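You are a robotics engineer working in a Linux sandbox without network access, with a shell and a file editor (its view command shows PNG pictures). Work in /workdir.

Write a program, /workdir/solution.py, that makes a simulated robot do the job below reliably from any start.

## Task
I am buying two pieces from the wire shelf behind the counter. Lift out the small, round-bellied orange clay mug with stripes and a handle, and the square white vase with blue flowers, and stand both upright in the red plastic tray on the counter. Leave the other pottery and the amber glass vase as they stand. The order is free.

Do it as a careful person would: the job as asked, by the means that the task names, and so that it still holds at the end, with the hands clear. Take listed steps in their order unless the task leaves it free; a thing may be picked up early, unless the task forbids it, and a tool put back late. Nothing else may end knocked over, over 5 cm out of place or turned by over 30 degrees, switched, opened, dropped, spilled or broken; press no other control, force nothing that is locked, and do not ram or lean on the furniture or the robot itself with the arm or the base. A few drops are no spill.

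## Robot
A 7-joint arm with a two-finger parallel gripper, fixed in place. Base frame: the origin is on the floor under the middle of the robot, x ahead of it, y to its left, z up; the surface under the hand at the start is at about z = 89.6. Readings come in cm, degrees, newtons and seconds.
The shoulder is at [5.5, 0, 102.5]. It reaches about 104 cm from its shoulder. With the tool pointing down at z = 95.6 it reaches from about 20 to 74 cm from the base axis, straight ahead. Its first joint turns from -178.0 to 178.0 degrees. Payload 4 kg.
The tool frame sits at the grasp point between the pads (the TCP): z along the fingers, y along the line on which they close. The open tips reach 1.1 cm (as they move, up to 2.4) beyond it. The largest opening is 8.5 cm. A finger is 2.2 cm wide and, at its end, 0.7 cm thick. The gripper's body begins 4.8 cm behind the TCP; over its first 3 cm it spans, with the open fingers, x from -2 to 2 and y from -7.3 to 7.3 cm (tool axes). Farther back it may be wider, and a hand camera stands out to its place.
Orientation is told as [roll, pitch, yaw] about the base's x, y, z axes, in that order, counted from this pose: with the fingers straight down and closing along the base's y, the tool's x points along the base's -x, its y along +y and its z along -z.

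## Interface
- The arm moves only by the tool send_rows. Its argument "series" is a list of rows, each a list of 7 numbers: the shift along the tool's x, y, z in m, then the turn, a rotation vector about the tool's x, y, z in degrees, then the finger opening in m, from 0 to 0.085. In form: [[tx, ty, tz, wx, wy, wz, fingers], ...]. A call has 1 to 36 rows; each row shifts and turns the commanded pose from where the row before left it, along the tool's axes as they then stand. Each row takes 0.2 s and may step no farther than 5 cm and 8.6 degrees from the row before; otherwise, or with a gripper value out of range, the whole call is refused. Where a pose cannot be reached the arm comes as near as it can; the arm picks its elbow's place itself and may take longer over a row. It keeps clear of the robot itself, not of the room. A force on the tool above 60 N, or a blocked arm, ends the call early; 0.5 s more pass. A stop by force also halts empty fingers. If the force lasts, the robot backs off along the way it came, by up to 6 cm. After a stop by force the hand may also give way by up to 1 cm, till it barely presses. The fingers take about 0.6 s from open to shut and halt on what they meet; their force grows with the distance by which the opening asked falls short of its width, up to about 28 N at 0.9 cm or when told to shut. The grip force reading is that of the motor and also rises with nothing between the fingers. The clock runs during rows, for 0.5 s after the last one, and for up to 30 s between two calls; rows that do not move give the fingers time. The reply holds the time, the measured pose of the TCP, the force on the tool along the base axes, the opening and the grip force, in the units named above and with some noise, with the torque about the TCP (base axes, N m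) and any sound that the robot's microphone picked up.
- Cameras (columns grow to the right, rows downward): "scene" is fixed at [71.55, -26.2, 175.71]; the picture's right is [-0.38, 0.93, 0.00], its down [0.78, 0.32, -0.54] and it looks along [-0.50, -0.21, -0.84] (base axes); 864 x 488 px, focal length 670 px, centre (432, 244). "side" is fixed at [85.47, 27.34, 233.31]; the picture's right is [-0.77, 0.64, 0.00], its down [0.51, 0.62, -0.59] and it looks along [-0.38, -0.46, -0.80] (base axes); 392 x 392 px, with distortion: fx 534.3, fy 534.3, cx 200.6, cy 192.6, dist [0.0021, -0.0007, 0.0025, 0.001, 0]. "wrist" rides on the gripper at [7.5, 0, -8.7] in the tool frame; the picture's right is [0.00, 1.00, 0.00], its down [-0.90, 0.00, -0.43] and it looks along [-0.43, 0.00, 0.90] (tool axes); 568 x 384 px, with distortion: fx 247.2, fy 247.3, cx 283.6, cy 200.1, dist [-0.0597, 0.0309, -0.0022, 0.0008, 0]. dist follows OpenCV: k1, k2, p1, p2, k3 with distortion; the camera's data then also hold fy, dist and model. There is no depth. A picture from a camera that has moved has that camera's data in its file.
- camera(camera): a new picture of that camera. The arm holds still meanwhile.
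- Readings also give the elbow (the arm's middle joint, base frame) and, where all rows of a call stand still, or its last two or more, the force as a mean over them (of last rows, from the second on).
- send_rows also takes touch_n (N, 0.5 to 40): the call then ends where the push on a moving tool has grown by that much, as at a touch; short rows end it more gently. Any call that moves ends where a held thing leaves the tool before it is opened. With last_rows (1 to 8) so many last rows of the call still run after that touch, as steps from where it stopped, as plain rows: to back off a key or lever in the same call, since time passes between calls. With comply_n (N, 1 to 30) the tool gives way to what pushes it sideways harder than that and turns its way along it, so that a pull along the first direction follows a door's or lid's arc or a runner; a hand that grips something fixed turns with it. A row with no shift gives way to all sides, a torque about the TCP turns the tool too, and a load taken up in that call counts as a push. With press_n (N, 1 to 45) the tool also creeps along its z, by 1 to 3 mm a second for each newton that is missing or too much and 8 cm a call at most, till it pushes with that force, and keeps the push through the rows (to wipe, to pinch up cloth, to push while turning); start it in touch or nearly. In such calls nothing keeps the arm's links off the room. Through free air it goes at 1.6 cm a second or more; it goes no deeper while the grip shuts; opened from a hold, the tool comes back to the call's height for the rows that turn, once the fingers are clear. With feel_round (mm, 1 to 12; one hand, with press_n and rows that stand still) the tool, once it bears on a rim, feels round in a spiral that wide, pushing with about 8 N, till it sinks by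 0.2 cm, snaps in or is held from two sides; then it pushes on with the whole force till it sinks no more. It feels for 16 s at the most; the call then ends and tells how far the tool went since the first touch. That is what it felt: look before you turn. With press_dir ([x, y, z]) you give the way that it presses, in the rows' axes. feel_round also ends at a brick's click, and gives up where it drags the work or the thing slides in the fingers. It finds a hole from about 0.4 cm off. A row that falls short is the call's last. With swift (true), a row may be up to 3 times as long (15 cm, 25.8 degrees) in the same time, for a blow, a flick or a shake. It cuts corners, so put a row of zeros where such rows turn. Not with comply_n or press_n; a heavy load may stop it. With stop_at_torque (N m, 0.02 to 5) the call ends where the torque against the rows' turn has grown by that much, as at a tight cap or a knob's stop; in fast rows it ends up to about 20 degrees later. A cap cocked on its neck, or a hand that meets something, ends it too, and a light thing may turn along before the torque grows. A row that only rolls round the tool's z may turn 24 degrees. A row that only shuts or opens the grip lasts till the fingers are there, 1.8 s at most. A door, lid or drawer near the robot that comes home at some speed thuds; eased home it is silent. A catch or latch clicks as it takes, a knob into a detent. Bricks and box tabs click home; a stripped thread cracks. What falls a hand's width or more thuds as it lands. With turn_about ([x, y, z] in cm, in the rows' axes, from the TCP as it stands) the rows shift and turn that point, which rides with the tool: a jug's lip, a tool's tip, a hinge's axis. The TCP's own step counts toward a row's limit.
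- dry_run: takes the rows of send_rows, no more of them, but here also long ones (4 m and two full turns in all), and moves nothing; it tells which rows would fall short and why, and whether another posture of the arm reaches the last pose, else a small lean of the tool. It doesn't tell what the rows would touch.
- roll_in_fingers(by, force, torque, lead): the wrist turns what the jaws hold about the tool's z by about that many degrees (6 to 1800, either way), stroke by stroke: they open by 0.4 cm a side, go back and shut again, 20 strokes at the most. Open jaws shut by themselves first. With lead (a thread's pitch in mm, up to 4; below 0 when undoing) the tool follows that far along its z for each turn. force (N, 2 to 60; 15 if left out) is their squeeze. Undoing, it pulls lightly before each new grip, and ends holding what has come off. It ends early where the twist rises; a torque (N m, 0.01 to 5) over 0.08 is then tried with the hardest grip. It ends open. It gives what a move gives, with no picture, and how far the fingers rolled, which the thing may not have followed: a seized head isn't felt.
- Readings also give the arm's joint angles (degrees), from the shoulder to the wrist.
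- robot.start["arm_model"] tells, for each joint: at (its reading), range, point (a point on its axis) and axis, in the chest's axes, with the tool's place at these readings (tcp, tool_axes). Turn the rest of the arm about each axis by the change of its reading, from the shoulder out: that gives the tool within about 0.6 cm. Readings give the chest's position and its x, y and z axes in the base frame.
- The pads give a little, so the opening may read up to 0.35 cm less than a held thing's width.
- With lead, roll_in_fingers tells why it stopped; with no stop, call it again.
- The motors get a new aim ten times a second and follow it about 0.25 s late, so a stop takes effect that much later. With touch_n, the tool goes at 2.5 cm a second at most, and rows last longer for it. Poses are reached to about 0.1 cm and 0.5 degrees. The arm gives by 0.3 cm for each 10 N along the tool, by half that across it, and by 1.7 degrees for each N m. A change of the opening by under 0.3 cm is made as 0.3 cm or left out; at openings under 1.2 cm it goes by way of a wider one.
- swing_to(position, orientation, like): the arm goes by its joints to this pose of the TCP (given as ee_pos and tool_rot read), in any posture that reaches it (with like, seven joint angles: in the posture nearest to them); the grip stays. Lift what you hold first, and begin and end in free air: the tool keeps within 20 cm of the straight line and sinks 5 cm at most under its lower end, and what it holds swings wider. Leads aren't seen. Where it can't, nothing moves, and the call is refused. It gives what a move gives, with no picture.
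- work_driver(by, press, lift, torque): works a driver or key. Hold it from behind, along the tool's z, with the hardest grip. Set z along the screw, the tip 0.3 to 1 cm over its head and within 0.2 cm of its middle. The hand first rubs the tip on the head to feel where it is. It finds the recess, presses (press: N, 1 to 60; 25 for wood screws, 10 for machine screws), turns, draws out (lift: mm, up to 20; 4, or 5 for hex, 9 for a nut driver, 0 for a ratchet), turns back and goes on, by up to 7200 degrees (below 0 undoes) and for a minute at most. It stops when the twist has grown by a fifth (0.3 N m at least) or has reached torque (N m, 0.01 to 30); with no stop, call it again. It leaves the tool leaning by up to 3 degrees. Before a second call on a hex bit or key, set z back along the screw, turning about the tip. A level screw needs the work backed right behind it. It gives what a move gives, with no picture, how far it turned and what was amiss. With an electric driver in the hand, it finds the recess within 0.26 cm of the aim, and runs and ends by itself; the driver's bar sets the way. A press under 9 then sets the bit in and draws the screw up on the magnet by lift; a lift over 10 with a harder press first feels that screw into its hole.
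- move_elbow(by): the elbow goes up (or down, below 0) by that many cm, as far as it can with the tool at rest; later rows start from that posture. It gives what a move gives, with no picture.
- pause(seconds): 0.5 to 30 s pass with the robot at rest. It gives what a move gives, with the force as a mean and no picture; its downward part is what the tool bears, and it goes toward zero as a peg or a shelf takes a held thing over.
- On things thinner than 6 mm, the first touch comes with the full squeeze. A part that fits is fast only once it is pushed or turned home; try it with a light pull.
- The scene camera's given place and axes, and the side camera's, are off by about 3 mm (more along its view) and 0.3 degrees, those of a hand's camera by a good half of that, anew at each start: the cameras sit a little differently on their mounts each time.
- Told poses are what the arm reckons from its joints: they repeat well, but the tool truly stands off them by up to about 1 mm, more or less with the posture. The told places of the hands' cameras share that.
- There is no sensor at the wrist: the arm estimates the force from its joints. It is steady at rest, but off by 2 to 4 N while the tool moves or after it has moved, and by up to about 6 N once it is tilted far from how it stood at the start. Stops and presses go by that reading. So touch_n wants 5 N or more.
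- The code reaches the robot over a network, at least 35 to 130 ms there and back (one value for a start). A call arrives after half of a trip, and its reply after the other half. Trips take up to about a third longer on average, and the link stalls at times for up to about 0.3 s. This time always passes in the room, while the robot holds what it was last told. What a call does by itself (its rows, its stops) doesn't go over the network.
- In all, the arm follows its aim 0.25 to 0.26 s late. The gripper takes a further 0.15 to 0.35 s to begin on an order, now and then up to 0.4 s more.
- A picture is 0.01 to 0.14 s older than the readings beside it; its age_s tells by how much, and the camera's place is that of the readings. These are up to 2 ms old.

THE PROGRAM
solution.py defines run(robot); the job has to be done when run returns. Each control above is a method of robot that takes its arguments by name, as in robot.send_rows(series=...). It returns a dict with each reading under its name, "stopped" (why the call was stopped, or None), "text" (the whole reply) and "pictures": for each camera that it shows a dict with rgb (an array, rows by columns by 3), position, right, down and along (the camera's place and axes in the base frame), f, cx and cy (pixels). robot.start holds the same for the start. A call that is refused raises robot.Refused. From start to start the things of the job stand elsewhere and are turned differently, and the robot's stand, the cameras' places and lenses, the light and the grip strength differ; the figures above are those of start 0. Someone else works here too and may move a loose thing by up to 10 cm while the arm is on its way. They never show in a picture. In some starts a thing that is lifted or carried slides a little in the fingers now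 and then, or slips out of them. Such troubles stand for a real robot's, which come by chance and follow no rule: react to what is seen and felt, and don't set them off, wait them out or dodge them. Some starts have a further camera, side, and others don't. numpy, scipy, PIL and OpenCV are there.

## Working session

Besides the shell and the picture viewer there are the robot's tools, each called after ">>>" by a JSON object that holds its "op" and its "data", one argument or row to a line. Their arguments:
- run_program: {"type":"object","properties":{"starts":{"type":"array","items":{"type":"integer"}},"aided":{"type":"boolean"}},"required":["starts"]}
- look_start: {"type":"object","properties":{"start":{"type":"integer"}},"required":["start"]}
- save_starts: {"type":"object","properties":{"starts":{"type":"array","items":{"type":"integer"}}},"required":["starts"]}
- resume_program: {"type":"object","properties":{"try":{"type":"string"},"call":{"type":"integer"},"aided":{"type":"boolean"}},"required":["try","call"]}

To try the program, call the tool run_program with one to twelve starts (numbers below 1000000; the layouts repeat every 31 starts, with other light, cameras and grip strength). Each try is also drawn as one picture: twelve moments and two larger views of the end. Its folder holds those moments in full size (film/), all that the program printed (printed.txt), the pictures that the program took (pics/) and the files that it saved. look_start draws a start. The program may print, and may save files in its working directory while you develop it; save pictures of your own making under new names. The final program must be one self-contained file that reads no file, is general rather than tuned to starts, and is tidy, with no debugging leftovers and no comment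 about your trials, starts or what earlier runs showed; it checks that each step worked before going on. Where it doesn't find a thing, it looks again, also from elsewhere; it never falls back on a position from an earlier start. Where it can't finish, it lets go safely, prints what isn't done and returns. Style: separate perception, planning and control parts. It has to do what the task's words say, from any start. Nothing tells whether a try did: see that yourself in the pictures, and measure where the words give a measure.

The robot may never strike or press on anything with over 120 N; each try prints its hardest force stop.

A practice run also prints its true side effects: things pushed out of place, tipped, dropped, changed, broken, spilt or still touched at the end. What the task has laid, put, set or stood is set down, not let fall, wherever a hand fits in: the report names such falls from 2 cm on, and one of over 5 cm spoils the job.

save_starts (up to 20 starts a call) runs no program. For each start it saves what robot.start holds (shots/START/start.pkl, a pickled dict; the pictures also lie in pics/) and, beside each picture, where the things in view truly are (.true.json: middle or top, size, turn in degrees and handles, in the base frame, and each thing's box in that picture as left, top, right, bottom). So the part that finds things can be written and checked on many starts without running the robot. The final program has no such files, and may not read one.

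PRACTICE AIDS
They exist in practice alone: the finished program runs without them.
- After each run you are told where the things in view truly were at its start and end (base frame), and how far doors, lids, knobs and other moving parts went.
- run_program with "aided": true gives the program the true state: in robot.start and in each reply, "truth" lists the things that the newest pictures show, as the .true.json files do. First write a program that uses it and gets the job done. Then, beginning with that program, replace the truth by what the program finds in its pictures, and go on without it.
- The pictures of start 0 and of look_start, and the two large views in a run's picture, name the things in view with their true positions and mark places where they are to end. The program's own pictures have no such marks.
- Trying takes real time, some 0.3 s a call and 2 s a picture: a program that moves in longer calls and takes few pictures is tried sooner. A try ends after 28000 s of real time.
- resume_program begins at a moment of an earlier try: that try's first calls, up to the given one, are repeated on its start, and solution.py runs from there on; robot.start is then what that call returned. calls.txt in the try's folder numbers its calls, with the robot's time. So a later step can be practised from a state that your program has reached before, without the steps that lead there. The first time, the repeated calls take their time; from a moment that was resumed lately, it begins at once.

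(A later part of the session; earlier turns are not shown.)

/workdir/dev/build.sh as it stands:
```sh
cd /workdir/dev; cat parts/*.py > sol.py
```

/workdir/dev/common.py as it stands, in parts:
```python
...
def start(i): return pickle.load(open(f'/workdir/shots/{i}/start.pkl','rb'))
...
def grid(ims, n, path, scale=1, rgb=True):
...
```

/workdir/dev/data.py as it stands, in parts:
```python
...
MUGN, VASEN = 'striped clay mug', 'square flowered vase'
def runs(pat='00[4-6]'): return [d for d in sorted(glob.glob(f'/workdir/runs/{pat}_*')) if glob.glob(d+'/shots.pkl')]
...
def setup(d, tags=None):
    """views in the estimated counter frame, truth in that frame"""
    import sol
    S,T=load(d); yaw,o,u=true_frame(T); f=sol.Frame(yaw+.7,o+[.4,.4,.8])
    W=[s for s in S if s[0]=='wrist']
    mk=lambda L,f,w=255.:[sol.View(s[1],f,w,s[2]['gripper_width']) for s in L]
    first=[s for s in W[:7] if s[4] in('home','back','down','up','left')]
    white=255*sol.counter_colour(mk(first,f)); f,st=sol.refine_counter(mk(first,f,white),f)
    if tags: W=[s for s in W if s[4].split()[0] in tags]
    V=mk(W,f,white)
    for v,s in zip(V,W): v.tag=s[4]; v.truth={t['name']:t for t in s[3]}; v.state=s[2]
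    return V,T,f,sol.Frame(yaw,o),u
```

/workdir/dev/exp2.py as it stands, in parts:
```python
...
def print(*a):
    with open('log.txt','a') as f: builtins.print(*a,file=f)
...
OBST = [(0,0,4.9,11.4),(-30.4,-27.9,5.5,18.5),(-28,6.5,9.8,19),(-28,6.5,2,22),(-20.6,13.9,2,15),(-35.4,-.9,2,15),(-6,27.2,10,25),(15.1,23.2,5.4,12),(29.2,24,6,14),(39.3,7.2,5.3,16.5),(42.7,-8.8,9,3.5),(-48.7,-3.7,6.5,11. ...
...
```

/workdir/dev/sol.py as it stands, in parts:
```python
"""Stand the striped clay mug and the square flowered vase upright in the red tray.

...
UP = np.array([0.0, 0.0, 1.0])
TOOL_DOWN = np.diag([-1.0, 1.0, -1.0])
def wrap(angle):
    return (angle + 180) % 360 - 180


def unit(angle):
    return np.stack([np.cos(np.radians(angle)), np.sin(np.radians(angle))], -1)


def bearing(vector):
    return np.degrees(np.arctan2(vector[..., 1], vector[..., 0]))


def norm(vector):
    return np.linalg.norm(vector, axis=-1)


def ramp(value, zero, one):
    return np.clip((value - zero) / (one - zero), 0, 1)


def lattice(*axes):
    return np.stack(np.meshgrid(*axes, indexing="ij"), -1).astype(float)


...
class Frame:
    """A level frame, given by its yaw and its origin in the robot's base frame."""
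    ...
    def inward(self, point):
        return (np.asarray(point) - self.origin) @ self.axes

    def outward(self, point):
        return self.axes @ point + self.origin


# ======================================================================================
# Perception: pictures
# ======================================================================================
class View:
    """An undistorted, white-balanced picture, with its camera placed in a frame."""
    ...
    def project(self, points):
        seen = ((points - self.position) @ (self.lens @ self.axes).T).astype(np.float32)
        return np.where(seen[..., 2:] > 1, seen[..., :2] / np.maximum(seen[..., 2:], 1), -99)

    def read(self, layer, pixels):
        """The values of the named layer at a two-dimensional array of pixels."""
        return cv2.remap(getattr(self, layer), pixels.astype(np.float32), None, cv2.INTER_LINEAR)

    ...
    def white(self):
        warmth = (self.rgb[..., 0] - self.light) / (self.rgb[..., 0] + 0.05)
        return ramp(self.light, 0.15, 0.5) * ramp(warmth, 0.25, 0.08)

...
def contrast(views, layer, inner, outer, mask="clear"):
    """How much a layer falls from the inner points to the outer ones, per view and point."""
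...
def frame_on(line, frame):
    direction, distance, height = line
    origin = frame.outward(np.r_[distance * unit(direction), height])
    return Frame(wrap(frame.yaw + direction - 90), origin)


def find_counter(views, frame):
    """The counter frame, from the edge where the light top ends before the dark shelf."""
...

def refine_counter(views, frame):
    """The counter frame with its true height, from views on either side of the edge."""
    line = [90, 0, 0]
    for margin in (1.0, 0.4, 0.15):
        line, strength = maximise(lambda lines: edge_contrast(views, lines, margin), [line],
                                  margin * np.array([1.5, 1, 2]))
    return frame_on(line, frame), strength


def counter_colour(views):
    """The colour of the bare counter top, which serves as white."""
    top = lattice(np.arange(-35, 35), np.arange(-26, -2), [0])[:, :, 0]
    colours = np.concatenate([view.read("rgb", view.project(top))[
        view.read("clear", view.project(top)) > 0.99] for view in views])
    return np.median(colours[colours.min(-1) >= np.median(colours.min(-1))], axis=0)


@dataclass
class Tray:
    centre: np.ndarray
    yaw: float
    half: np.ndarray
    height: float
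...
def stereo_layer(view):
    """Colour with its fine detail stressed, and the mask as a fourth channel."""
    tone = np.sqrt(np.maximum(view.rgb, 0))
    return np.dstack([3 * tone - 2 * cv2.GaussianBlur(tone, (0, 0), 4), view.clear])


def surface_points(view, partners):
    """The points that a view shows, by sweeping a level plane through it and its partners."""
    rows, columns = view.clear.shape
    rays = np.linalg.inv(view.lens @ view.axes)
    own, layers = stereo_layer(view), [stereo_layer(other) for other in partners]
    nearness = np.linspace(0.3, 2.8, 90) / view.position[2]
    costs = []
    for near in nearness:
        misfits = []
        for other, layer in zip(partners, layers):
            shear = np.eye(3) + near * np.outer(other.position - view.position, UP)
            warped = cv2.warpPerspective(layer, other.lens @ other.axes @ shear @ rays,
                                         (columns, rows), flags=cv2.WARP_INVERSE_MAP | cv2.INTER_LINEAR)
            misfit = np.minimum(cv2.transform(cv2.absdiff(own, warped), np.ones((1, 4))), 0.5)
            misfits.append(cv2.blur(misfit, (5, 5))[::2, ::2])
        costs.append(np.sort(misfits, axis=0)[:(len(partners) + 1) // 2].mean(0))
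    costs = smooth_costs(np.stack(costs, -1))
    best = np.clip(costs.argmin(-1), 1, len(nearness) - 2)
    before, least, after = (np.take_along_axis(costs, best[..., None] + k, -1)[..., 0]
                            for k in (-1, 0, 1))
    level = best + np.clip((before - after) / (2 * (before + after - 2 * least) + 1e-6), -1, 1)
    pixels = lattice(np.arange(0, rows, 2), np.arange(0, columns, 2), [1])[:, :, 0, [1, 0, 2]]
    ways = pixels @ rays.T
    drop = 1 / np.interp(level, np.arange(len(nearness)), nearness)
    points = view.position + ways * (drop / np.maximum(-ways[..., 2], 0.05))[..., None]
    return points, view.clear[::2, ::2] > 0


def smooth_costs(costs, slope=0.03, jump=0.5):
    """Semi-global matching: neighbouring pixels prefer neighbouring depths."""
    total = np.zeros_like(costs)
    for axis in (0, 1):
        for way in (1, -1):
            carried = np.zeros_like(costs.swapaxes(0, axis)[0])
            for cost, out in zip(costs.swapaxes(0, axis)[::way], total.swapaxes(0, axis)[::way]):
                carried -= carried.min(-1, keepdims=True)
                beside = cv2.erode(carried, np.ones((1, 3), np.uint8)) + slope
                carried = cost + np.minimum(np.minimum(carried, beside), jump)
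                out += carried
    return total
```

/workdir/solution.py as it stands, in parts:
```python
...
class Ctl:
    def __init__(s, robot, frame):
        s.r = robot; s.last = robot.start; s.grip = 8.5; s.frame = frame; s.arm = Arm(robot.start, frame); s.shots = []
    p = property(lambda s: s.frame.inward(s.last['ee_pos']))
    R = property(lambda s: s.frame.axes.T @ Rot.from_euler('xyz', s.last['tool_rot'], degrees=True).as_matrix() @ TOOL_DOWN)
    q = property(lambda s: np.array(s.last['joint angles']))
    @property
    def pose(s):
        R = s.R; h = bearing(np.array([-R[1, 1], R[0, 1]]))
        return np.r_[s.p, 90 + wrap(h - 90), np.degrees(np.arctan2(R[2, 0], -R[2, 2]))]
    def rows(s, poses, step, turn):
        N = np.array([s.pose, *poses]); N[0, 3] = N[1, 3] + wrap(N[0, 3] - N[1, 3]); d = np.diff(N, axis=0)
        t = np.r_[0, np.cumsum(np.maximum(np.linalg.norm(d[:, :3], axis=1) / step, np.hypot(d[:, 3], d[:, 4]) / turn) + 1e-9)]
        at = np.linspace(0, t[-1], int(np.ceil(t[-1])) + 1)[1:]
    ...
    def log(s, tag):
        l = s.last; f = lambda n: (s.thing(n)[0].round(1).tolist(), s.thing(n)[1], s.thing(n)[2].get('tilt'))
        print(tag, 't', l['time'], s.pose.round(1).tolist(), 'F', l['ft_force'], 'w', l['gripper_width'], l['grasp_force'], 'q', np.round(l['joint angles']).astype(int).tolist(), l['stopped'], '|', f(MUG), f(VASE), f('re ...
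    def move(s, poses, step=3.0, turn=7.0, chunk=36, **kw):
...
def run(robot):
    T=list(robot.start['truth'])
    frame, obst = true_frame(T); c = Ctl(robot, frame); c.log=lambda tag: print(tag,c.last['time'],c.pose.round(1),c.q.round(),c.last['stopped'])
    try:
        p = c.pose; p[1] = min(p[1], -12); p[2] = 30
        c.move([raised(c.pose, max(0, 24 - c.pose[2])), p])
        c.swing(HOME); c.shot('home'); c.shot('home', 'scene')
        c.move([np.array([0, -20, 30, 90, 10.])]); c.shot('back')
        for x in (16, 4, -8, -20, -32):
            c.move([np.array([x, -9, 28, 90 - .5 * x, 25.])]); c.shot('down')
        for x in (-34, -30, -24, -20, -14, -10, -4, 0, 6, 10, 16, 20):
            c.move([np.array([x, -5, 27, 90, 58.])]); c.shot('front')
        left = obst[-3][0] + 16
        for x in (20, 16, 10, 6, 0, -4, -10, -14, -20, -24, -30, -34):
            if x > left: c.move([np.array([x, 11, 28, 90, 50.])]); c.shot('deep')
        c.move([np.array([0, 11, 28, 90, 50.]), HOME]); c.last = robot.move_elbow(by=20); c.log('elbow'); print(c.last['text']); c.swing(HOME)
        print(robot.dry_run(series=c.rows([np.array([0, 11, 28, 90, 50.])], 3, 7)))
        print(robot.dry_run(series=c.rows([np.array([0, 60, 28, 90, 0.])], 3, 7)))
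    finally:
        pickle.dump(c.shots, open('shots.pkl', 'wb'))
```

```bash
cd /workdir; sed -n '2,14p' runs/009_start14/log.txt | cut -c1-150; sed -n '12,14p' runs/009_start8/log.txt | cut -c1-150; python - <<'E'
import sys; sys.path.insert(0,'dev')
from common import *
print(start(0)['arm_model']['range'])
E
```

```text
swing 6.6 [ -0.  -11.   30.   90.1  19.7] [ 48. -11.  -1.  90.  -0.  81.   1.] None
move err 0.07 7.8 [ -0.  -20.   29.9  89.9  10.6] [ 47. -16.  -1.  91.  -1.  94.   1.] None
move err 0.13 10.5 [16.  -9.  27.9 81.9 24.7] [39. -7. 17. 93. -6. 71. 22.] None
move err 0.14 12.2 [ 3.9 -9.  28.1 88.1 25.1] [ 47. -12.   5.  96.  -2.  70.   6.] None
move err 0.20 14.3 [-7.8 -8.9 28.  94.  25.2] [ 52. -11. -11.  96.   2.  70.  -9.] None
move err 0.11 15.9 [-20.1  -9.1  27.9  99.7  24.6] [ 58.  -3. -28.  88.  10.  72. -28.] None
move err 0.12 17.3 [-32.   -9.   28.1 106.3  25.1] [ 71.  10. -37.  78.  22.  76. -42.] None
move err 0.08 21.2 [-33.9  -5.   27.   89.7  58. ] [  67.   22.  -70.   98.   80.   84. -104.] None
move err 0.08 23.0 [-30.   -5.   27.   90.2  57.9] [  54.   18.  -78.  104.   78.   78. -102.] None
move err 0.06 24.1 [-24.   -5.   27.   90.4  57.9] [  22.   14. -102.  111.   76.   70.  -99.] None
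move err 1.37 25.1 [-21.4  -5.   27.1  89.9  58.4] [  13.   18. -111.  114.   78.   74. -100.] None
move err 7.39 25.9 [-21.4  -5.   27.1  89.8  58.4] [  14.   18. -111.  114.   78.   74. -100.] None
move err 11.39 26.7 [-21.4  -5.   27.1  89.8  58.4] [  14.   18. -111.  114.   78.   74. -100.] None
move err 3.77 24.3 [-23.7  -5.9  27.3  92.9  50.9] [160. -10.  43. 113.  61.  64. -88.] None
move err 9.74 25.1 [-23.7  -5.9  27.3  92.9  50.9] [160. -10.  43. 112.  60.  64. -88.] None
move err 13.73 25.9 [-23.7  -5.9  27.3  92.9  50.9] [160. -10.  43. 112.  60.  64. -88.] None
[[-175.0, 175.0], [-126.0, 126.0], [-175.0, 175.0], [2.0, 145.0], [-175.0, 175.0], [-117.0, 117.0], [-175.0, 175.0]]
```

```bash
cd /workdir/dev; python - <<'E'
f='parts/10_view.py'; t=open(f).read()
a=t.index('def refine_counter('); b=t.index('def counter_colour')
t=t[:a]+'''def refine_counter(views, frame):
    """The counter frame at its true height, from the edge as several views show it, or None."""
    strip = lattice(np.arange(-50, 50), np.arange(-4, 4, 0.05), [0])[:, :, 0]
    sightings = []
    for view in views:
        fall = contrast([view], "light", strip - [0, 0.2, 0], strip + [0, 0.2, 0], "bare")[0]
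        edge = strip[np.arange(len(strip)), fall.argmax(1)][fall.max(1) > 0.2]
        sightings += [(x, y, (view.position[1] - y) / view.position[2]) for x, y, _ in edge]
    if len(sightings) < 40:
        return None
    x, y, slant = np.transpose(sightings)
    terms, weights = np.c_[np.ones_like(x), x, -slant], np.ones_like(x)
    for tolerance in np.geomspace(2, 0.1, 12):
        line = np.linalg.lstsq(terms * weights[:, None], y * weights, rcond=None)[0]
        weights = 1 / (1 + ((terms @ line - y) / tolerance) ** 2)
    distance, slope, height = line
    if weights.sum() < 30 or abs(height) > 4:
        return None
    return frame_on((90 + np.degrees(slope), distance, height), frame)


'''+t[b:]
open(f,'w').write(t)
f='data.py'; t=open(f).read(); t=t.replace('f,st=sol.refine','f=sol.refine'); open(f,'w').write(t)
f='parts/20_map.py'; t=open(f).read()
t=t.replace('''    tone = np.sqrt(np.maximum(view.rgb, 0))
''','''    tone = np.sqrt(0.4 * view.rgb / view.rgb[view.clear > 0].mean())
''')
a=t.index('    pixels = lattice(np.arange(0, rows'); b=t.index('def smooth_costs')
t=t[:a]+'''    drop = 1 / np.interp(level, np.arange(len(nearness)), nearness)
    return np.float32(drop * view.clear[::2, ::2])


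'''+t[b:]+'''def height_map(sweeps, ground):
    """The height of what stands on each ground point, by the vote of all views of the sweeps."""
    levels = np.arange(1.0, 27)
    voxels = ground.reshape(-1, 1, 3) + levels[:, None] * UP
    solid, free = np.zeros((2, *voxels.shape[:2]))
    for sweep in sweeps:
        for view in sweep:
            partners = sorted(sweep, key=lambda other: norm(other.position - view.position))[1:5]
            seen = cv2.remap(surface_points(view, partners), view.project(voxels) / 2, None,
                             cv2.INTER_NEAREST)
            behind = norm(voxels - view.position) * (1 - seen / (view.position[2] - levels))
            solid += (seen > 0) & (behind > -0.3) & (behind < 3)
            free += (seen > 0) & (behind <= -0.3)
    filled = ((solid >= 3) & (solid > free)).reshape(*ground.shape[:2], -1)
    lumps, _ = ndimage.label(filled)
    filled &= (np.bincount(lumps.ravel()) > 30)[lumps]
    return (filled * (levels + 0.5)).max(-1)


'''
open(f,'w').write(t)
E
sh build.sh; cat > t_st.py <<'E'
from data import *
from sol import *
from exp2 import OBST
import time
ims=[]
G=lattice(np.arange(-70,51),np.arange(-30,61),[0])[:,:,0]
def draw(H,T,f,tf,u,k=6):
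    im=cv2.applyColorMap((ramp(H.T[::-1],0,26)*255).astype(np.uint8),cv2.COLORMAP_TURBO)[...,::-1]; im=cv2.resize(im,None,fx=k,fy=k,interpolation=cv2.INTER_NEAREST)
    C=[(f.inward(tf.outward([x-u,y+23,0])),r) for x,y,r,h in OBST]+[(f.inward(T[n]['centre']),4.4) for n in (MUGN,VASEN)]
    for p,r in C: cv2.circle(im,(int((p[0]-G[0,0,0]+.5)*k),int((G[0,-1,1]+.5-p[1])*k)),int(r*k),(255,255,255),1)
    return im
if __name__=='__main__':
  for d in runs('009'):
    V,T,f,tf,u=setup(d)
    print(d,round(wrap(f.yaw-tf.yaw),2),tf.inward(f.origin).round(2))
    if d[-7:] not in ('_start0','_start7','start14','_start2'): continue
    V=[v for i,v in enumerate(V) if i and norm(v.position-V[i-1].position)>2]
    t=time.time(); H=height_map([[v for v in V if v.tag==tag] for tag in ('front','deep')],G); print(time.time()-t,[sum(v.tag==tag for v in V) for tag in ('front','deep')])
    ims.append(draw(H,T,f,tf,u))
  grid(ims,2,'v/a.png')
E
python t_st.py
```

```text
/workdir/runs/009_start0 -0.39 [-0.38 -0.44 -0.43]
27.624850511550903 [12, 12]
/workdir/runs/009_start13 0.41 [ 0.02 -0.53 -1.97]
/workdir/runs/009_start14 0.14 [ 0.05 -0.48  0.07]
13.416614770889282 [4, 9]
/workdir/runs/009_start15 0.23 [ 0.02 -0.62  0.06]
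/workdir/runs/009_start19 -0.1 [-0.36 -0.53 -0.13]
/workdir/runs/009_start2 -0.09 [ 0.04 -0.61 -0.04]/workdir/dev/sol.py:314: RuntimeWarning: Mean of empty slice.
  costs.append(np.sort(misfits, axis=0)[:(len(partners) + 1) // 2].mean(0))
numpy/_core/_methods.py:144: RuntimeWarning: invalid value encountered in scalar divide
  ret = ret.dtype.type(ret / rcount)
Traceback (most recent call last):
  File "/workdir/dev/t_st.py", line 18, in <module>
    t=time.time(); H=height_map([[v for v in V if v.tag==tag] for tag in ('front','deep')],G); print(time.time()-t,[sum(v.tag==tag for v in V) for tag in ('front','deep')])
                     ~~~~~~~~~~^^^^^^^^^^^^^^^^^^^^^^^^^^^^^^^^^^^^^^^^^^^^^^^^^^^^^^^^^^^^^^
  File "/workdir/dev/sol.py", line 346, in height_map
    seen = cv2.remap(surface_points(view, partners), view.project(voxels) / 2, None,
                     ~~~~~~~~~~~~~~^^^^^^^^^^^^^^^^
  File "/workdir/dev/sol.py", line 315, in surface_points
    costs = smooth_costs(np.stack(costs, -1))
  File "/workdir/dev/sol.py", line 329, in smooth_costs
    carried = np.zeros_like(costs.swapaxes(0, axis)[0])
                            ~~~~~~~~~~~~~~^^^^^^^^^
numpy.exceptions.AxisError: axis2: axis 1 is out of bounds for array of dimension 1
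```

View /workdir/dev/v/a.png

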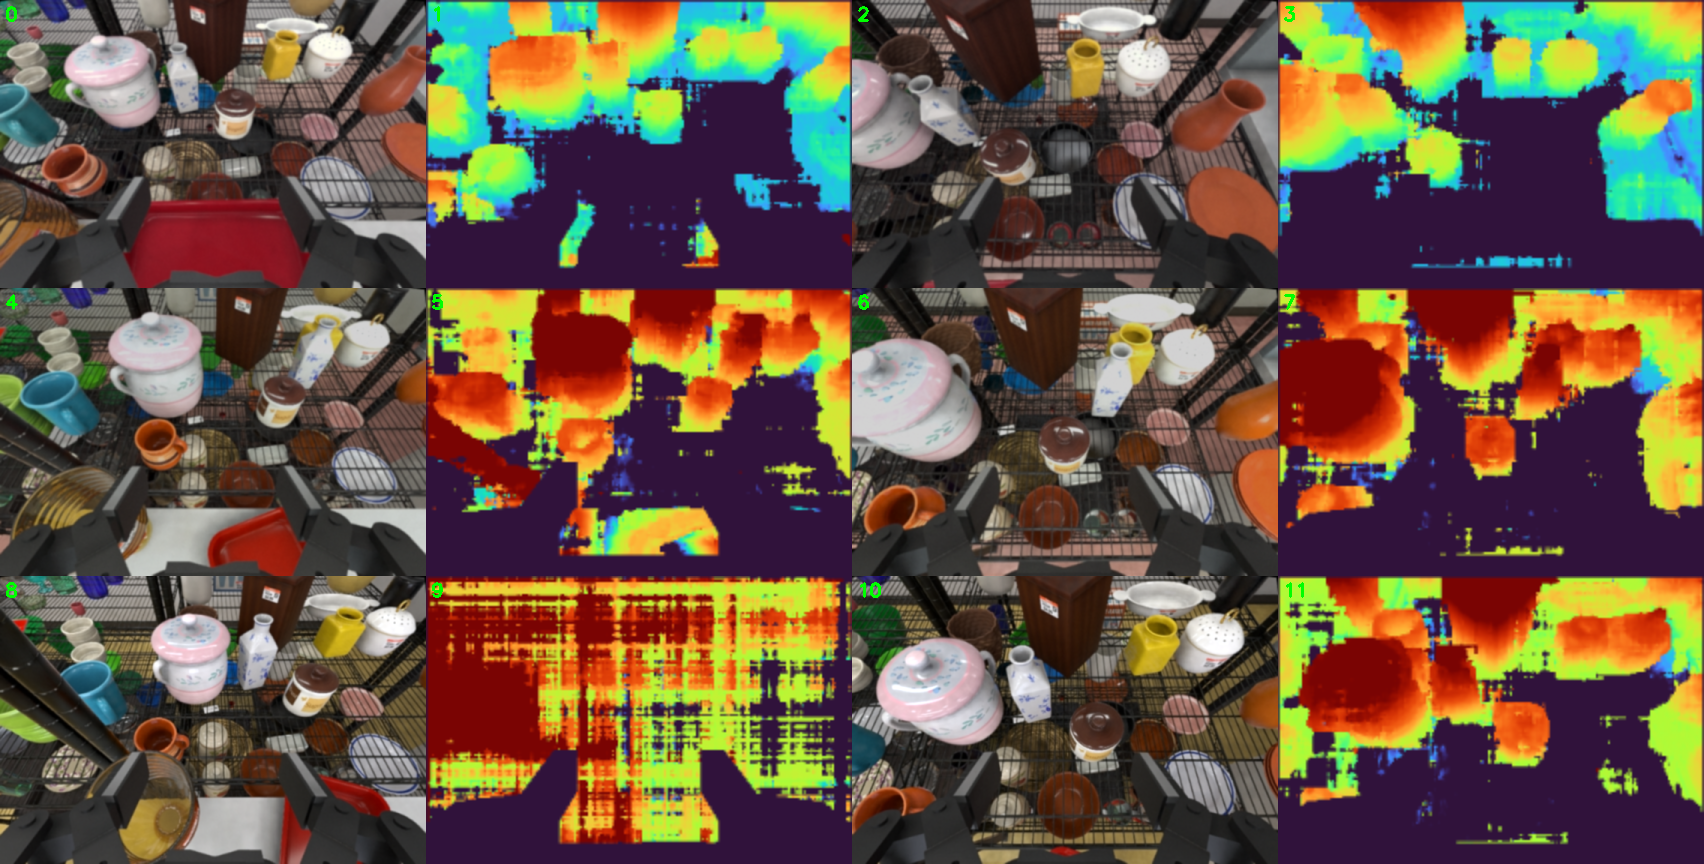

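```bash
cd /workdir/dev; cat > parts/40_arm.py <<'E'
# ======================================================================================
# Planning: the arm
# ======================================================================================

def tool_axes(poses):
    """The tool's x, y and z axes, as columns."""
    (ch, sh), (ct, st) = (np.moveaxis(unit(poses[..., k]), -1, 0) for k in (3, 4))
    columns = ([ch * ct, sh * ct, st], [sh, -ch, 0 * ch], [ch * st, sh * st, -ct])
    return np.stack([np.stack(column, -1) for column in columns], -1)


def backed(poses, distance):
    return np.concatenate([poses[..., :3] - distance * tool_axes(poses)[..., 2], poses[..., 3:]], -1)


def raised(poses, height):
    return poses + np.multiply.outer(height, [0, 0, 1, 0, 0])


class Arm:
    """The arm's kinematics in the counter frame. All plans keep the elbow on top."""

    def __init__(self, start, frame):
        model = start["arm_model"]
        axes, origin = start["chest axes"] @ frame.axes, frame.inward(start["chest position"])
        self.yaw = frame.yaw
        self.rest, self.limits = np.array(model["at"]), np.array(model["range"]).T
        self.pivots, self.hinges = model["point"] @ axes + origin, model["axis"] @ axes
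        self.tcp = model["tcp"] @ axes + origin
        self.tool = Rotation.from_matrix((model["tool_axes"] @ axes).T).as_matrix()
        self.shoulder = np.r_[self.pivots[0, :2], self.pivots[1, 2]]
        self.upper, self.fore, self.hand = norm(np.diff([*self.pivots[1::2], self.tcp], axis=0))

    def forward(self, joints):
        """The tool's place and axes, and the joints' pivots and hinge lines."""
        turns = Rotation.from_rotvec(self.hinges * (joints - self.rest)[:, None], degrees=True)
        turn, shift, pivots, hinges = np.eye(3), np.zeros(3), [], []
        for own, pivot, hinge in zip(turns.as_matrix(), self.pivots, self.hinges):
            pivots.append(turn @ pivot + shift)
            hinges.append(turn @ hinge)
            turn, shift = turn @ own, shift + turn @ (pivot - own @ pivot)
        return turn @ self.tcp + shift, turn @ self.tool, np.array(pivots), np.array(hinges)

    def posture(self, pose):
        """The joint angles that reach a pose with the elbow on top."""
        way = bearing(backed(pose, self.hand)[:2] - self.shoulder[:2])
        roll = wrap(way - pose[3]) * np.sign(self.hinges[6] @ self.tool[:, 2])
        joints = np.array([wrap(way + self.yaw), 10, 0, 85, 0, 70, roll])
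        for _ in range(80):
            place, axes, pivots, hinges = self.forward(joints)
            error = np.r_[pose[:3] - place,
                          30 * Rotation.from_matrix(tool_axes(pose) @ axes.T).as_rotvec()]
            if norm(error) < 0.05:
                break
            jacobian = np.c_[np.cross(hinges, place - pivots), 30 * hinges].T
            jacobian[:, 2] = 0
            step = np.degrees(jacobian.T @ np.linalg.solve(jacobian @ jacobian.T + np.eye(6), error))
            joints = np.clip(joints + step * min(1, 20 / np.abs(step).max()), *self.limits)
        return joints

    def links(self, poses):
        """Elbow and wrist at these poses, and how far the arm is from its limits, in about cm."""
        fingers = tool_axes(poses)[..., 2]
        wrist = poses[..., :3] - self.hand * fingers
        reach = wrist - self.shoulder
        span, radius = norm(reach), np.maximum(norm(reach[..., :2]), 1e-6)
        cosine = (self.upper ** 2 + span ** 2 - self.fore ** 2) / (2 * self.upper * span)
        rise = (np.arctan2(reach[..., 2], radius) + np.arccos(np.clip(cosine, -1, 1)))[..., None]
        elbow = self.shoulder + self.upper * np.concatenate(
            [np.cos(rise) * reach[..., :2] / radius[..., None], np.sin(rise)], -1)
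        bend = np.degrees(np.arccos(np.clip(((wrist - elbow) * fingers).sum(-1) / self.fore, -1, 1)))
        roll = np.abs(wrap(poses[..., 3] - bearing(reach)))
        slack = np.minimum.reduce([1.5 * (self.upper + self.fore - 0.8 - span), (span - 27) / 2,
                                   (113 - bend) / 3, (bend - 5) / 3, (radius - 10) / 2,
                                   (150 - roll) / 5])
        return elbow, wrist, slack


E
cat > parts/60_hand.py <<'E'
# ======================================================================================
# Control: the robot's controls
# ======================================================================================

class Hand:
    """Moves the tool and takes pictures, all in the counter frame."""

    def __init__(self, robot, frame):
        self.robot, self.state, self.opening = robot, robot.start, 8.5
        self.white = {"wrist": 255.0, "scene": 255.0}
        self.use_frame(frame)

    def use_frame(self, frame):
        self.frame, self.arm = frame, Arm(self.robot.start, frame)

    @property
    def axes(self):
        turn = Rotation.from_euler("xyz", self.state["tool_rot"], degrees=True)
        return self.frame.axes.T @ turn.as_matrix() @ TOOL_DOWN

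    @property
    def pose(self):
        axes = self.axes
        heading, tilt = 90 + bearing(axes[:, 1]), np.degrees(np.arctan2(axes[2, 0], -axes[2, 2]))
        return np.r_[self.frame.inward(self.state["ee_pos"]), heading, tilt]

    def picture(self, camera="wrist"):
        return self.robot.camera(camera=camera)["pictures"][camera]

    def view(self, picture, camera="wrist"):
        opening = self.state["gripper_width"] if camera == "wrist" else None
        return View(picture, self.frame, self.white[camera], opening)

    def look(self, camera="wrist"):
        return self.view(self.picture(camera), camera)

    def _rows(self, path, step, turn):
        nodes = np.array([self.pose, *path])
        nodes[0, 3] = nodes[1, 3] + wrap(nodes[0, 3] - nodes[1, 3])
        legs = np.diff(nodes, axis=0)
        times = np.r_[0, np.cumsum(np.maximum(norm(legs[:, :3]) / step, norm(legs[:, 3:]) / turn) + 1e-9)]
        ticks = np.linspace(0, times[-1], int(np.ceil(times[-1])) + 1)[1:]
        place, axes, rows = nodes[0, :3], self.axes, []
        for pose in np.column_stack([np.interp(ticks, times, column) for column in nodes.T]):
            twist = Rotation.from_matrix(axes.T @ tool_axes(pose)).as_rotvec(degrees=True)
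            rows.append(np.r_[(pose[:3] - place) @ axes / 100, twist, self.opening / 100].tolist())
            place, axes = pose[:3], tool_axes(pose)
        return rows

    def move(self, path, step=3.0, turn=7.0, **options):
        """Follows the path at so many cm and degrees a row; tells whether nothing stopped it."""
        rows = self._rows(path, step, turn)
        for first in range(0, len(rows), 36):
            self.state = self.robot.send_rows(series=rows[first:first + 36], **options)
            if self.state["stopped"]:
                return False
        return True

    def swing(self, pose):
        """Goes to a pose by the joints, which also puts the elbow back on top."""
        turn = Rotation.from_matrix(self.frame.axes @ tool_axes(pose) @ TOOL_DOWN)
        self.state = self.robot.swing_to(position=self.frame.outward(pose[:3]).tolist(),
                                         orientation=turn.as_euler("xyz", degrees=True).tolist(),
                                         like=self.arm.posture(pose).tolist())


E
cat > harness.py <<'E'

# ---- dev harness
import pickle as _pk, traceback as _tb, sys as _sys
class _Rec:
    def __init__(s, r): s._r=r; s.start=r.start; s.Refused=r.Refused; s.shots=[]; s.last=r.start; s.n=0; s.tag=None
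    def __getattr__(s, name):
        def call(**kw):
            fr=_sys._getframe(1); st=[]; hand=None
            while fr and fr.f_code.co_name not in('run',):
                st.append(fr.f_code.co_name); o=fr.f_locals.get('self'); hand=o if isinstance(o,Hand) else hand; fr=fr.f_back
            tag='/'.join(st[::-1][-4:]); s.n+=1
            try: rep=getattr(s._r,name)(**kw)
            except s.Refused as e: log(s.n,tag,'REFUSED',e); raise
            if name=='camera':
                c=kw['camera']; s.shots.append((c,rep['pictures'][c],{k:v for k,v in s.last.items() if k not in('pictures','truth')},rep.get('truth'),s.tag or tag)); log(s.n,'pic',len(s.shots)-1,c)
            elif name=='dry_run': log(s.n,tag,rep['text'][:200])
            else:
                s.last=rep; old=hand.state; hand.state=rep; p=hand.pose; hand.state=old
                tr=' '.join('%s%s y%d t%d'%(t['name'][-4:],hand.frame.inward(t['centre']).round(1).tolist(),wrap(t['yaw']-hand.frame.yaw),t['tilt']) for t in rep.get('truth') or [] if t['name'] in('striped clay mug','square flowered vase'))
                log(s.n,tag,'t',rep['time'],p.round(1).tolist(),'F',rep['ft_force'],'w',rep['gripper_width'],rep['grasp_force'],'q',np.round(rep['joint angles']).astype(int).tolist(),(rep['stopped'] or '')[:70],tr,*[x[:80] for x in rep['text'].split('\n') if any(k in x for k in('sound','hear','out of reach'))])
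            return rep
        return call
def log(*a):
    with open('log.txt','a') as f: f.write(' '.join(map(str,a)).replace(', ',',')+'\n')
_run=run
def run(robot):
    r=_Rec(robot)
    try: _run(r)
    except Exception: log(_tb.format_exc()); raise
    finally: _pk.dump(r.shots,open('shots.pkl','wb'))
E
cat > exp3.py <<'E'
def run(robot):
    hand = Hand(robot, Frame(0, [5.5, 0, 89.6]))
    hand.use_frame(find_counter([hand.view(robot.start['pictures'][c], c) for c in ('scene', 'wrist')], hand.frame)[0])
    p = hand.pose; p[1] = min(p[1], -12); p[2] = 30
    hand.move([raised(hand.pose, max(0, 24 - hand.pose[2])), p])
    robot.tag = 'down'
    for x in (16, 0, -16, -32):
        hand.swing(np.array([x, -11, 30, 90 - .5 * x, 20.])); hand.picture()
    robot.tag = 'front'
    for x in (-40, -35, -28, -23, -16, -11, -4, 1, 8, 13, 20):
        hand.swing(np.array([x, -6, 28, 90 - .4 * x, 48.])); hand.picture()
    hand.picture('scene')
    robot.tag = 'deep'
    T = {t['name']: t for s in robot.shots for t in s[3]}
    left = hand.frame.inward(T['amber glass vase']['centre'])[0] + 8
    for x in (20, 16, 10, 6, 0, -4, -10, -14, -20, -24, -30, -34):
        if x > left: hand.swing(np.array([x, 11, 28, 90 - .4 * x, 52.])); hand.picture()
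E
sh build.sh; cat sol.py exp3.py harness.py > ../solution.py; rm -rf ../runs/009_*/shots.pkl; df -h /workdir | tail -1
```

```text
/dev/vda        252G  3.7G   78G   5% /
```

>>> {"op": "run_program", "data": {
  "starts": [0,2,3,7,8,13,14,15,19,36],
  "aided": true
}}

```text
start 0: the program ran to its end; ended at 49 s after 56 calls; force stops 0; side effects: none; picture: runs/010_start0/film.png
truly, at the start (base frame, cm): striped clay mug middle [51.0, -58.7, 93.8], turned -8.0 degrees; red tray top [23.4, -42.0, 90.0], turned 178.0 degrees; square flowered vase middle [29.3, -80.8, 97.8], turned -167.0 degrees; plastic serving tray middle [23.4, -42.0, 91.4], turned 178.0 degrees; sugar bowl lid middle [17.3, -71.9, 98.9], turned 177.0 degrees; sugar bowl middle [17.3, -71.9, 93.7], turned 177.0 degrees; stacked side plate middle [-24.8, -60.2, 91.8], turned 177.0 degrees; stacked side plate middle [-24.8, -60.2, 91.2], turned 177.0 degrees; stacked side plate middle [-24.8, -60.2, 90.5], turned 177.0 degrees
truly, at the end (base frame, cm): striped clay mug middle [51.0, -58.7, 93.8], turned -8.0 degrees; red tray top [23.4, -42.0, 90.0], turned 178.0 degrees; square flowered vase middle [29.3, -80.8, 97.8], turned -167.0 degrees; tureen lid middle [44.8, -80.2, 106.0], turned -138.0 degrees; amber glass vase middle [49.4, -46.0, 98.2], turned 177.0 degrees; sugar bowl lid middle [17.3, -71.9, 98.9], turned 177.0 degrees; flowered tureen middle [44.7, -80.2, 96.6], turned -138.0 degrees; sugar bowl middle [17.3, -71.9, 93.7], turned 177.0 degrees; plastic serving tray middle [23.4, -42.0, 91.4], turned 178.0 degrees; large mug middle [66.0, -71.4, 95.3], turned 127.0 degrees; wooden caddy lid middle [21.4, -99.3, 112.1], turned 137.0 degrees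; large apple canister lid middle [40.5, -72.0, 76.8], turned 177.0 degrees; small apple canister lid middle [40.2, -59.7, 73.8], turned 177.0 degrees
truly, parts that move: shopping basket left handle turns from 90 (shut) to -12 (open) degrees: 90 at the start, 90 to 90 on the way, 90 at the end

start 2: the program crashed; ended at 9 s after 6 calls; force stops 0; side effects: none; picture: runs/010_start2/film.png
truly, at the start (base frame, cm): striped clay mug middle [29.2, 45.7, 95.1], turned -131.0 degrees; red tray top [40.0, 9.7, 91.3], turned 71.0 degrees; square flowered vase middle [56.4, 58.0, 99.3], turned -30.0 degrees; amber glass vase middle [11.5, 46.2, 99.8], turned -41.0 degrees; tureen lid middle [36.0, 70.5, 107.2], turned 4.0 degrees
truly, at the end (base frame, cm): striped clay mug middle [29.2, 45.7, 95.1], turned -131.0 degrees; red tray top [40.0, 9.7, 91.3], turned 71.0 degrees; square flowered vase middle [56.4, 58.0, 99.3], turned -30.0 degrees; amber glass vase middle [11.5, 46.2, 99.8], turned -41.0 degrees; plastic serving tray middle [40.0, 9.7, 92.6], turned 71.0 degrees; sugar bowl lid middle [52.7, 47.2, 100.4], turned -41.0 degrees; sugar bowl middle [52.7, 47.2, 95.2], turned -41.0 degrees
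Traceback (most recent call last):
  File "solution.py", line 545, in run
    try: _run(r)
         ~~~~^^^
  File "solution.py", line 508, in run
    hand.swing(np.array([x, -11, 30, 90 - .5 * x, 20.])); hand.picture()
    ~~~~~~~~~~^^^^^^^^^^^^^^^^^^^^^^^^^^^^^^^^^^^^^^^^^^
  File "solution.py", line 496, in swing
    self.state = self.robot.swing_to(position=self.frame.outward(pose[:3]).tolist(),
                 ~~~~~~~~~~~~~~~~~~~^^^^^^^^^^^^^^^^^^^^^^^^^^^^^^^^^^^^^^^^^^^^^^^^
  File "solution.py", line 529, in call
    try: rep=getattr(s._r,name)(**kw)
             ~~~~~~~~~~~~~~~~~~^^^^^^
Refused: it found no way there; nothing moved

start 3: the program crashed; ended at 13 s after 10 calls; force stops 0; side effects: none; picture: runs/010_start3/film.png
truly, at the start (base frame, cm): striped clay mug middle [34.2, 54.0, 94.1], turned -51.0 degrees; red tray top [31.1, 12.1, 90.3], turned 165.0 degrees; square flowered vase middle [44.2, 39.1, 98.1], turned 72.0 degrees; amber glass vase middle [21.4, 47.6, 98.5], turned -51.0 degrees; plastic serving tray middle [31.1, 12.1, 91.5], turned 165.0 degrees
truly, at the end (base frame, cm): striped clay mug middle [34.2, 54.0, 94.1], turned -51.0 degrees; red tray top [31.1, 12.1, 90.3], turned 165.0 degrees; square flowered vase middle [44.2, 39.1, 98.1], turned 72.0 degrees; amber glass vase middle [21.4, 47.6, 98.5], turned -51.0 degrees; large mug middle [29.1, 77.0, 95.6], turned -101.0 degrees; tureen lid middle [49.8, 67.2, 108.6], turned -6.0 degrees
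Traceback (most recent call last):
  File "solution.py", line 545, in run
    try: _run(r)
         ~~~~^^^
  File "solution.py", line 511, in run
    hand.swing(np.array([x, -6, 28, 90 - .4 * x, 48.])); hand.picture()
    ~~~~~~~~~~^^^^^^^^^^^^^^^^^^^^^^^^^^^^^^^^^^^^^^^^^
  File "solution.py", line 496, in swing
    self.state = self.robot.swing_to(position=self.frame.outward(pose[:3]).tolist(),
                 ~~~~~~~~~~~~~~~~~~~^^^^^^^^^^^^^^^^^^^^^^^^^^^^^^^^^^^^^^^^^^^^^^^^
  File "solution.py", line 529, in call
    try: rep=getattr(s._r,name)(**kw)
             ~~~~~~~~~~~~~~~~~~^^^^^^
Refused: it found no way there; nothing moved

start 7: the program crashed; ended at 13 s after 8 calls; force stops 0; side effects: none; picture: runs/010_start7/film.png
truly, at the start (base frame, cm): striped clay mug middle [30.4, 59.8, 93.9], turned -59.0 degrees; red tray top [22.7, 25.0, 90.0], turned -121.0 degrees; square flowered vase middle [72.4, 48.1, 98.1], turned -54.0 degrees; plastic serving tray middle [22.7, 25.0, 91.4], turned -121.0 degrees; sugar bowl lid middle [56.5, 47.4, 99.2], turned -50.0 degrees; sugar bowl middle [56.5, 47.4, 93.9], turned -50.0 degrees; amber glass vase middle [15.6, 53.0, 98.6], turned -50.0 degrees
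truly, at the end (base frame, cm): striped clay mug middle [30.4, 59.8, 93.9], turned -59.0 degrees; red tray top [22.7, 25.0, 90.0], turned -121.0 degrees; square flowered vase middle [72.4, 48.1, 98.1], turned -54.0 degrees; amber glass vase middle [15.6, 53.0, 98.6], turned -50.0 degrees; plastic serving tray middle [22.7, 25.0, 91.4], turned -121.0 degrees; sugar bowl lid middle [56.5, 47.4, 99.2], turned -50.0 degrees
Traceback (most recent call last):
  File "solution.py", line 545, in run
    try: _run(r)
         ~~~~^^^
  File "solution.py", line 508, in run
    hand.swing(np.array([x, -11, 30, 90 - .5 * x, 20.])); hand.picture()
    ~~~~~~~~~~^^^^^^^^^^^^^^^^^^^^^^^^^^^^^^^^^^^^^^^^^^
  File "solution.py", line 496, in swing
    self.state = self.robot.swing_to(position=self.frame.outward(pose[:3]).tolist(),
                 ~~~~~~~~~~~~~~~~~~~^^^^^^^^^^^^^^^^^^^^^^^^^^^^^^^^^^^^^^^^^^^^^^^^
  File "solution.py", line 529, in call
    try: rep=getattr(s._r,name)(**kw)
             ~~~~~~~~~~~~~~~~~~^^^^^^
Refused: it found no way there; nothing moved

start 8: the program crashed; ended at 9 s after 6 calls; force stops 0; side effects: none; picture: runs/010_start8/film.png
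truly, at the start (base frame, cm): striped clay mug middle [34.4, 42.0, 93.4], turned 54.0 degrees; red tray top [30.9, 8.4, 89.6], turned 57.0 degrees; square flowered vase middle [44.3, 64.3, 97.6], turned -25.0 degrees; amber glass vase middle [7.1, 49.1, 98.0], turned -41.0 degrees; plastic serving tray middle [30.9, 8.4, 91.0], turned 57.0 degrees; sugar bowl lid middle [48.4, 50.0, 99.0], turned -41.0 degrees; sugar bowl middle [48.4, 50.0, 93.6], turned -41.0 degrees; tureen lid middle [31.7, 73.4, 107.9], turned 4.0 degrees
truly, at the end (base frame, cm): striped clay mug middle [34.4, 42.0, 93.4], turned 54.0 degrees; red tray top [30.9, 8.4, 89.6], turned 57.0 degrees; square flowered vase middle [44.3, 64.3, 97.6], turned -25.0 degrees; plastic serving tray middle [30.9, 8.4, 91.0], turned 57.0 degrees; amber glass vase middle [7.1, 49.1, 98.0], turned -41.0 degrees; sugar bowl lid middle [48.4, 50.0, 99.0], turned -41.0 degrees; sugar bowl middle [48.4, 50.0, 93.6], turned -41.0 degrees
Traceback (most recent call last):
  File "solution.py", line 545, in run
    try: _run(r)
         ~~~~^^^
  File "solution.py", line 508, in run
    hand.swing(np.array([x, -11, 30, 90 - .5 * x, 20.])); hand.picture()
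    ~~~~~~~~~~^^^^^^^^^^^^^^^^^^^^^^^^^^^^^^^^^^^^^^^^^^
  File "solution.py", line 496, in swing
    self.state = self.robot.swing_to(position=self.frame.outward(pose[:3]).tolist(),
                 ~~~~~~~~~~~~~~~~~~~^^^^^^^^^^^^^^^^^^^^^^^^^^^^^^^^^^^^^^^^^^^^^^^^
  File "solution.py", line 529, in call
    try: rep=getattr(s._r,name)(**kw)
             ~~~~~~~~~~~~~~~~~~^^^^^^
Refused: it found no way there; nothing moved

start 13: the program crashed; ended at 12 s after 6 calls; force stops 0; side effects: none; picture: runs/010_start13/film.png
truly, at the start (base frame, cm): striped clay mug middle [26.9, 52.9, 94.7], turned -53.0 degrees; red tray top [22.8, 23.3, 90.9], turned -136.0 degrees; square flowered vase middle [50.7, 58.1, 99.3], turned -28.0 degrees; plastic serving tray middle [22.8, 23.3, 92.3], turned -136.0 degrees; sugar bowl lid middle [54.2, 43.5, 100.0], turned -44.0 degrees; sugar bowl middle [54.2, 43.5, 94.8], turned -44.0 degrees; stacked dinner plate middle [64.7, 25.4, 149.7], turned -44.0 degrees; stacked dinner plate middle [64.7, 25.4, 150.3], turned -44.0 degrees; stacked dinner plate middle [64.7, 25.4, 151.0], turned -44.0 degrees; stacked dinner plate middle [64.7, 25.4, 151.6], turned -44.0 degrees; stacked side plate middle [78.6, 7.4, 92.9], turned -44.0 degrees; stacked side plate middle [78.6, 7.4, 92.3], turned -44.0 degrees; stacked side plate middle [78.6, 7.4, 91.6], turned -44.0 degrees
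truly, at the end (base frame, cm): striped clay mug middle [26.9, 52.9, 94.7], turned -53.0 degrees; red tray top [22.8, 23.3, 90.9], turned -136.0 degrees; square flowered vase middle [50.7, 58.1, 99.3], turned -28.0 degrees; plastic serving tray middle [22.8, 23.3, 92.3], turned -136.0 degrees; amber glass vase middle [12.9, 44.5, 99.8], turned -44.0 degrees; sugar bowl lid middle [54.2, 43.5, 100.0], turned -44.0 degrees; sugar bowl middle [54.2, 43.5, 94.8], turned -44.0 degrees
Traceback (most recent call last):
  File "solution.py", line 545, in run
    try: _run(r)
         ~~~~^^^
  File "solution.py", line 508, in run
    hand.swing(np.array([x, -11, 30, 90 - .5 * x, 20.])); hand.picture()
    ~~~~~~~~~~^^^^^^^^^^^^^^^^^^^^^^^^^^^^^^^^^^^^^^^^^^
  File "solution.py", line 496, in swing
    self.state = self.robot.swing_to(position=self.frame.outward(pose[:3]).tolist(),
                 ~~~~~~~~~~~~~~~~~~~^^^^^^^^^^^^^^^^^^^^^^^^^^^^^^^^^^^^^^^^^^^^^^^^
  File "solution.py", line 529, in call
    try: rep=getattr(s._r,name)(**kw)
             ~~~~~~~~~~~~~~~~~~^^^^^^
Refused: it found no way there; nothing moved

start 14: the program crashed; ended at 10 s after 8 calls; force stops 0; side effects: none; picture: runs/010_start14/film.png
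truly, at the start (base frame, cm): striped clay mug middle [16.1, 60.9, 94.7], turned -38.0 degrees; red tray top [24.6, 26.5, 90.9], turned 33.0 degrees; square flowered vase middle [46.2, 65.2, 99.2], turned -24.0 degrees; amber glass vase middle [9.5, 48.9, 99.7], turned -40.0 degrees; plastic serving tray middle [24.6, 26.5, 92.2], turned 33.0 degrees
truly, at the end (base frame, cm): striped clay mug middle [16.1, 60.9, 94.7], turned -38.0 degrees; red tray top [24.6, 26.5, 90.9], turned 33.0 degrees; square flowered vase middle [46.2, 65.2, 99.2], turned -24.0 degrees; amber glass vase middle [9.5, 48.9, 99.7], turned -40.0 degrees; plastic serving tray middle [24.6, 26.5, 92.2], turned 33.0 degrees; sugar bowl lid middle [50.7, 50.9, 100.2], turned -40.0 degrees; tureen lid middle [33.3, 73.8, 106.6], turned 6.0 degrees
Traceback (most recent call last):
  File "solution.py", line 545, in run
    try: _run(r)
         ~~~~^^^
  File "solution.py", line 508, in run
    hand.swing(np.array([x, -11, 30, 90 - .5 * x, 20.])); hand.picture()
    ~~~~~~~~~~^^^^^^^^^^^^^^^^^^^^^^^^^^^^^^^^^^^^^^^^^^
  File "solution.py", line 496, in swing
    self.state = self.robot.swing_to(position=self.frame.outward(pose[:3]).tolist(),
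                 ~~~~~~~~~~~~~~~~~~~^^^^^^^^^^^^^^^^^^^^^^^^^^^^^^^^^^^^^^^^^^^^^^^^
  File "solution.py", line 529, in call
    try: rep=getattr(s._r,name)(**kw)
             ~~~~~~~~~~~~~~~~~~^^^^^^
Refused: it found no way there; nothing moved

start 15: the program crashed; ended at 11 s after 6 calls; force stops 0; side effects: none; picture: runs/010_start15/film.png
truly, at the start (base frame, cm): striped clay mug middle [14.1, 61.3, 93.6], turned -133.0 degrees; red tray top [25.4, 20.2, 89.8], turned -83.0 degrees; square flowered vase middle [44.6, 65.0, 97.8], turned -27.0 degrees; amber glass vase middle [7.0, 50.7, 98.3], turned -43.0 degrees; plastic serving tray middle [25.4, 20.2, 91.1], turned -83.0 degrees; sugar bowl lid middle [48.3, 50.6, 98.9], turned -43.0 degrees; sugar bowl middle [48.3, 50.6, 93.7], turned -43.0 degrees; tureen lid middle [32.2, 74.4, 106.5], turned 3.0 degrees; flowered tureen middle [32.3, 74.3, 96.8], turned 2.0 degrees; small apple canister lid middle [22.8, 55.6, 74.9], turned -43.0 degrees
truly, at the end (base frame, cm): striped clay mug middle [14.1, 61.3, 93.6], turned -133.0 degrees; red tray top [25.4, 20.2, 89.8], turned -83.0 degrees; square flowered vase middle [44.6, 65.0, 97.8], turned -27.0 degrees; plastic serving tray middle [25.4, 20.2, 91.1], turned -83.0 degrees; sugar bowl lid middle [48.3, 50.6, 98.9], turned -43.0 degrees; amber glass vase middle [7.0, 50.7, 98.3], turned -43.0 degrees; sugar bowl middle [48.3, 50.6, 93.7], turned -43.0 degrees
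Traceback (most recent call last):
  File "solution.py", line 545, in run
    try: _run(r)
         ~~~~^^^
  File "solution.py", line 508, in run
    hand.swing(np.array([x, -11, 30, 90 - .5 * x, 20.])); hand.picture()
    ~~~~~~~~~~^^^^^^^^^^^^^^^^^^^^^^^^^^^^^^^^^^^^^^^^^^
  File "solution.py", line 496, in swing
    self.state = self.robot.swing_to(position=self.frame.outward(pose[:3]).tolist(),
                 ~~~~~~~~~~~~~~~~~~~^^^^^^^^^^^^^^^^^^^^^^^^^^^^^^^^^^^^^^^^^^^^^^^^
  File "solution.py", line 529, in call
    try: rep=getattr(s._r,name)(**kw)
             ~~~~~~~~~~~~~~~~~~^^^^^^
Refused: it found no way there; nothing moved

start 19: the program ran to its end; ended at 46 s after 48 calls; force stops 0; side effects: none; picture: runs/010_start19/film.png
truly, at the start (base frame, cm): striped clay mug middle [62.2, 23.2, 94.0], turned -85.0 degrees; red tray top [44.7, -13.6, 90.2], turned -44.0 degrees; square flowered vase middle [91.3, -8.7, 98.5], turned -55.0 degrees; plastic serving tray middle [44.7, -13.6, 91.6], turned -44.0 degrees; amber glass vase middle [48.1, 28.0, 99.0], turned -84.0 degrees; sugar bowl lid middle [78.8, 0.5, 99.5], turned -84.0 degrees
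truly, at the end (base frame, cm): striped clay mug middle [62.2, 23.2, 94.0], turned -85.0 degrees; red tray top [44.7, -13.6, 90.2], turned -44.0 degrees; square flowered vase middle [91.3, -8.7, 98.5], turned -55.0 degrees; tureen lid middle [82.6, 28.9, 108.0], turned -39.0 degrees; amber glass vase middle [48.1, 28.0, 99.0], turned -84.0 degrees; flowered tureen middle [82.6, 28.8, 97.6], turned -39.0 degrees; sugar bowl lid middle [78.8, 0.5, 99.5], turned -84.0 degrees; sugar bowl middle [78.8, 0.5, 94.1], turned -84.0 degrees; large mug middle [70.6, 48.5, 95.5], turned -134.0 degrees; large apple canister lid middle [75.2, 23.3, 77.7], turned -84.0 degrees; wooden caddy lid middle [105.2, 8.9, 113.5], turned -124.0 degrees; small apple canister lid middle [63.1, 21.1, 75.2], turned -84.0 degrees; woven basket middle [101.6, 30.2, 94.3], turned -84.0 degrees

start 36: the program crashed; ended at 13 s after 8 calls; force stops 0; side effects: none; picture: runs/010_start36/film.png
truly, at the start (base frame, cm): striped clay mug middle [31.6, 46.5, 94.8], turned 50.0 degrees; red tray top [36.4, 4.8, 91.0], turned 119.0 degrees; square flowered vase middle [62.2, 50.5, 98.9], turned 25.0 degrees; plastic serving tray middle [36.4, 4.8, 92.3], turned 119.0 degrees
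truly, at the end (base frame, cm): striped clay mug middle [31.6, 46.5, 94.8], turned 50.0 degrees; red tray top [36.4, 4.8, 91.0], turned 119.0 degrees; square flowered vase middle [62.2, 50.5, 98.9], turned 25.0 degrees; amber glass vase middle [15.3, 46.0, 99.4], turned -49.0 degrees; plastic serving tray middle [36.4, 4.8, 92.3], turned 119.0 degrees; sugar bowl lid middle [56.3, 41.1, 100.5], turned -49.0 degrees; tureen lid middle [43.0, 66.5, 107.6], turned -4.0 degrees
Traceback (most recent call last):
  File "solution.py", line 545, in run
    try: _run(r)
         ~~~~^^^
  File "solution.py", line 508, in run
    hand.swing(np.array([x, -11, 30, 90 - .5 * x, 20.])); hand.picture()
    ~~~~~~~~~~^^^^^^^^^^^^^^^^^^^^^^^^^^^^^^^^^^^^^^^^^^
  File "solution.py", line 496, in swing
    self.state = self.robot.swing_to(position=self.frame.outward(pose[:3]).tolist(),
                 ~~~~~~~~~~~~~~~~~~~^^^^^^^^^^^^^^^^^^^^^^^^^^^^^^^^^^^^^^^^^^^^^^^^
  File "solution.py", line 529, in call
    try: rep=getattr(s._r,name)(**kw)
             ~~~~~~~~~~~~~~~~~~^^^^^^
Refused: it found no way there; nothing moved
```

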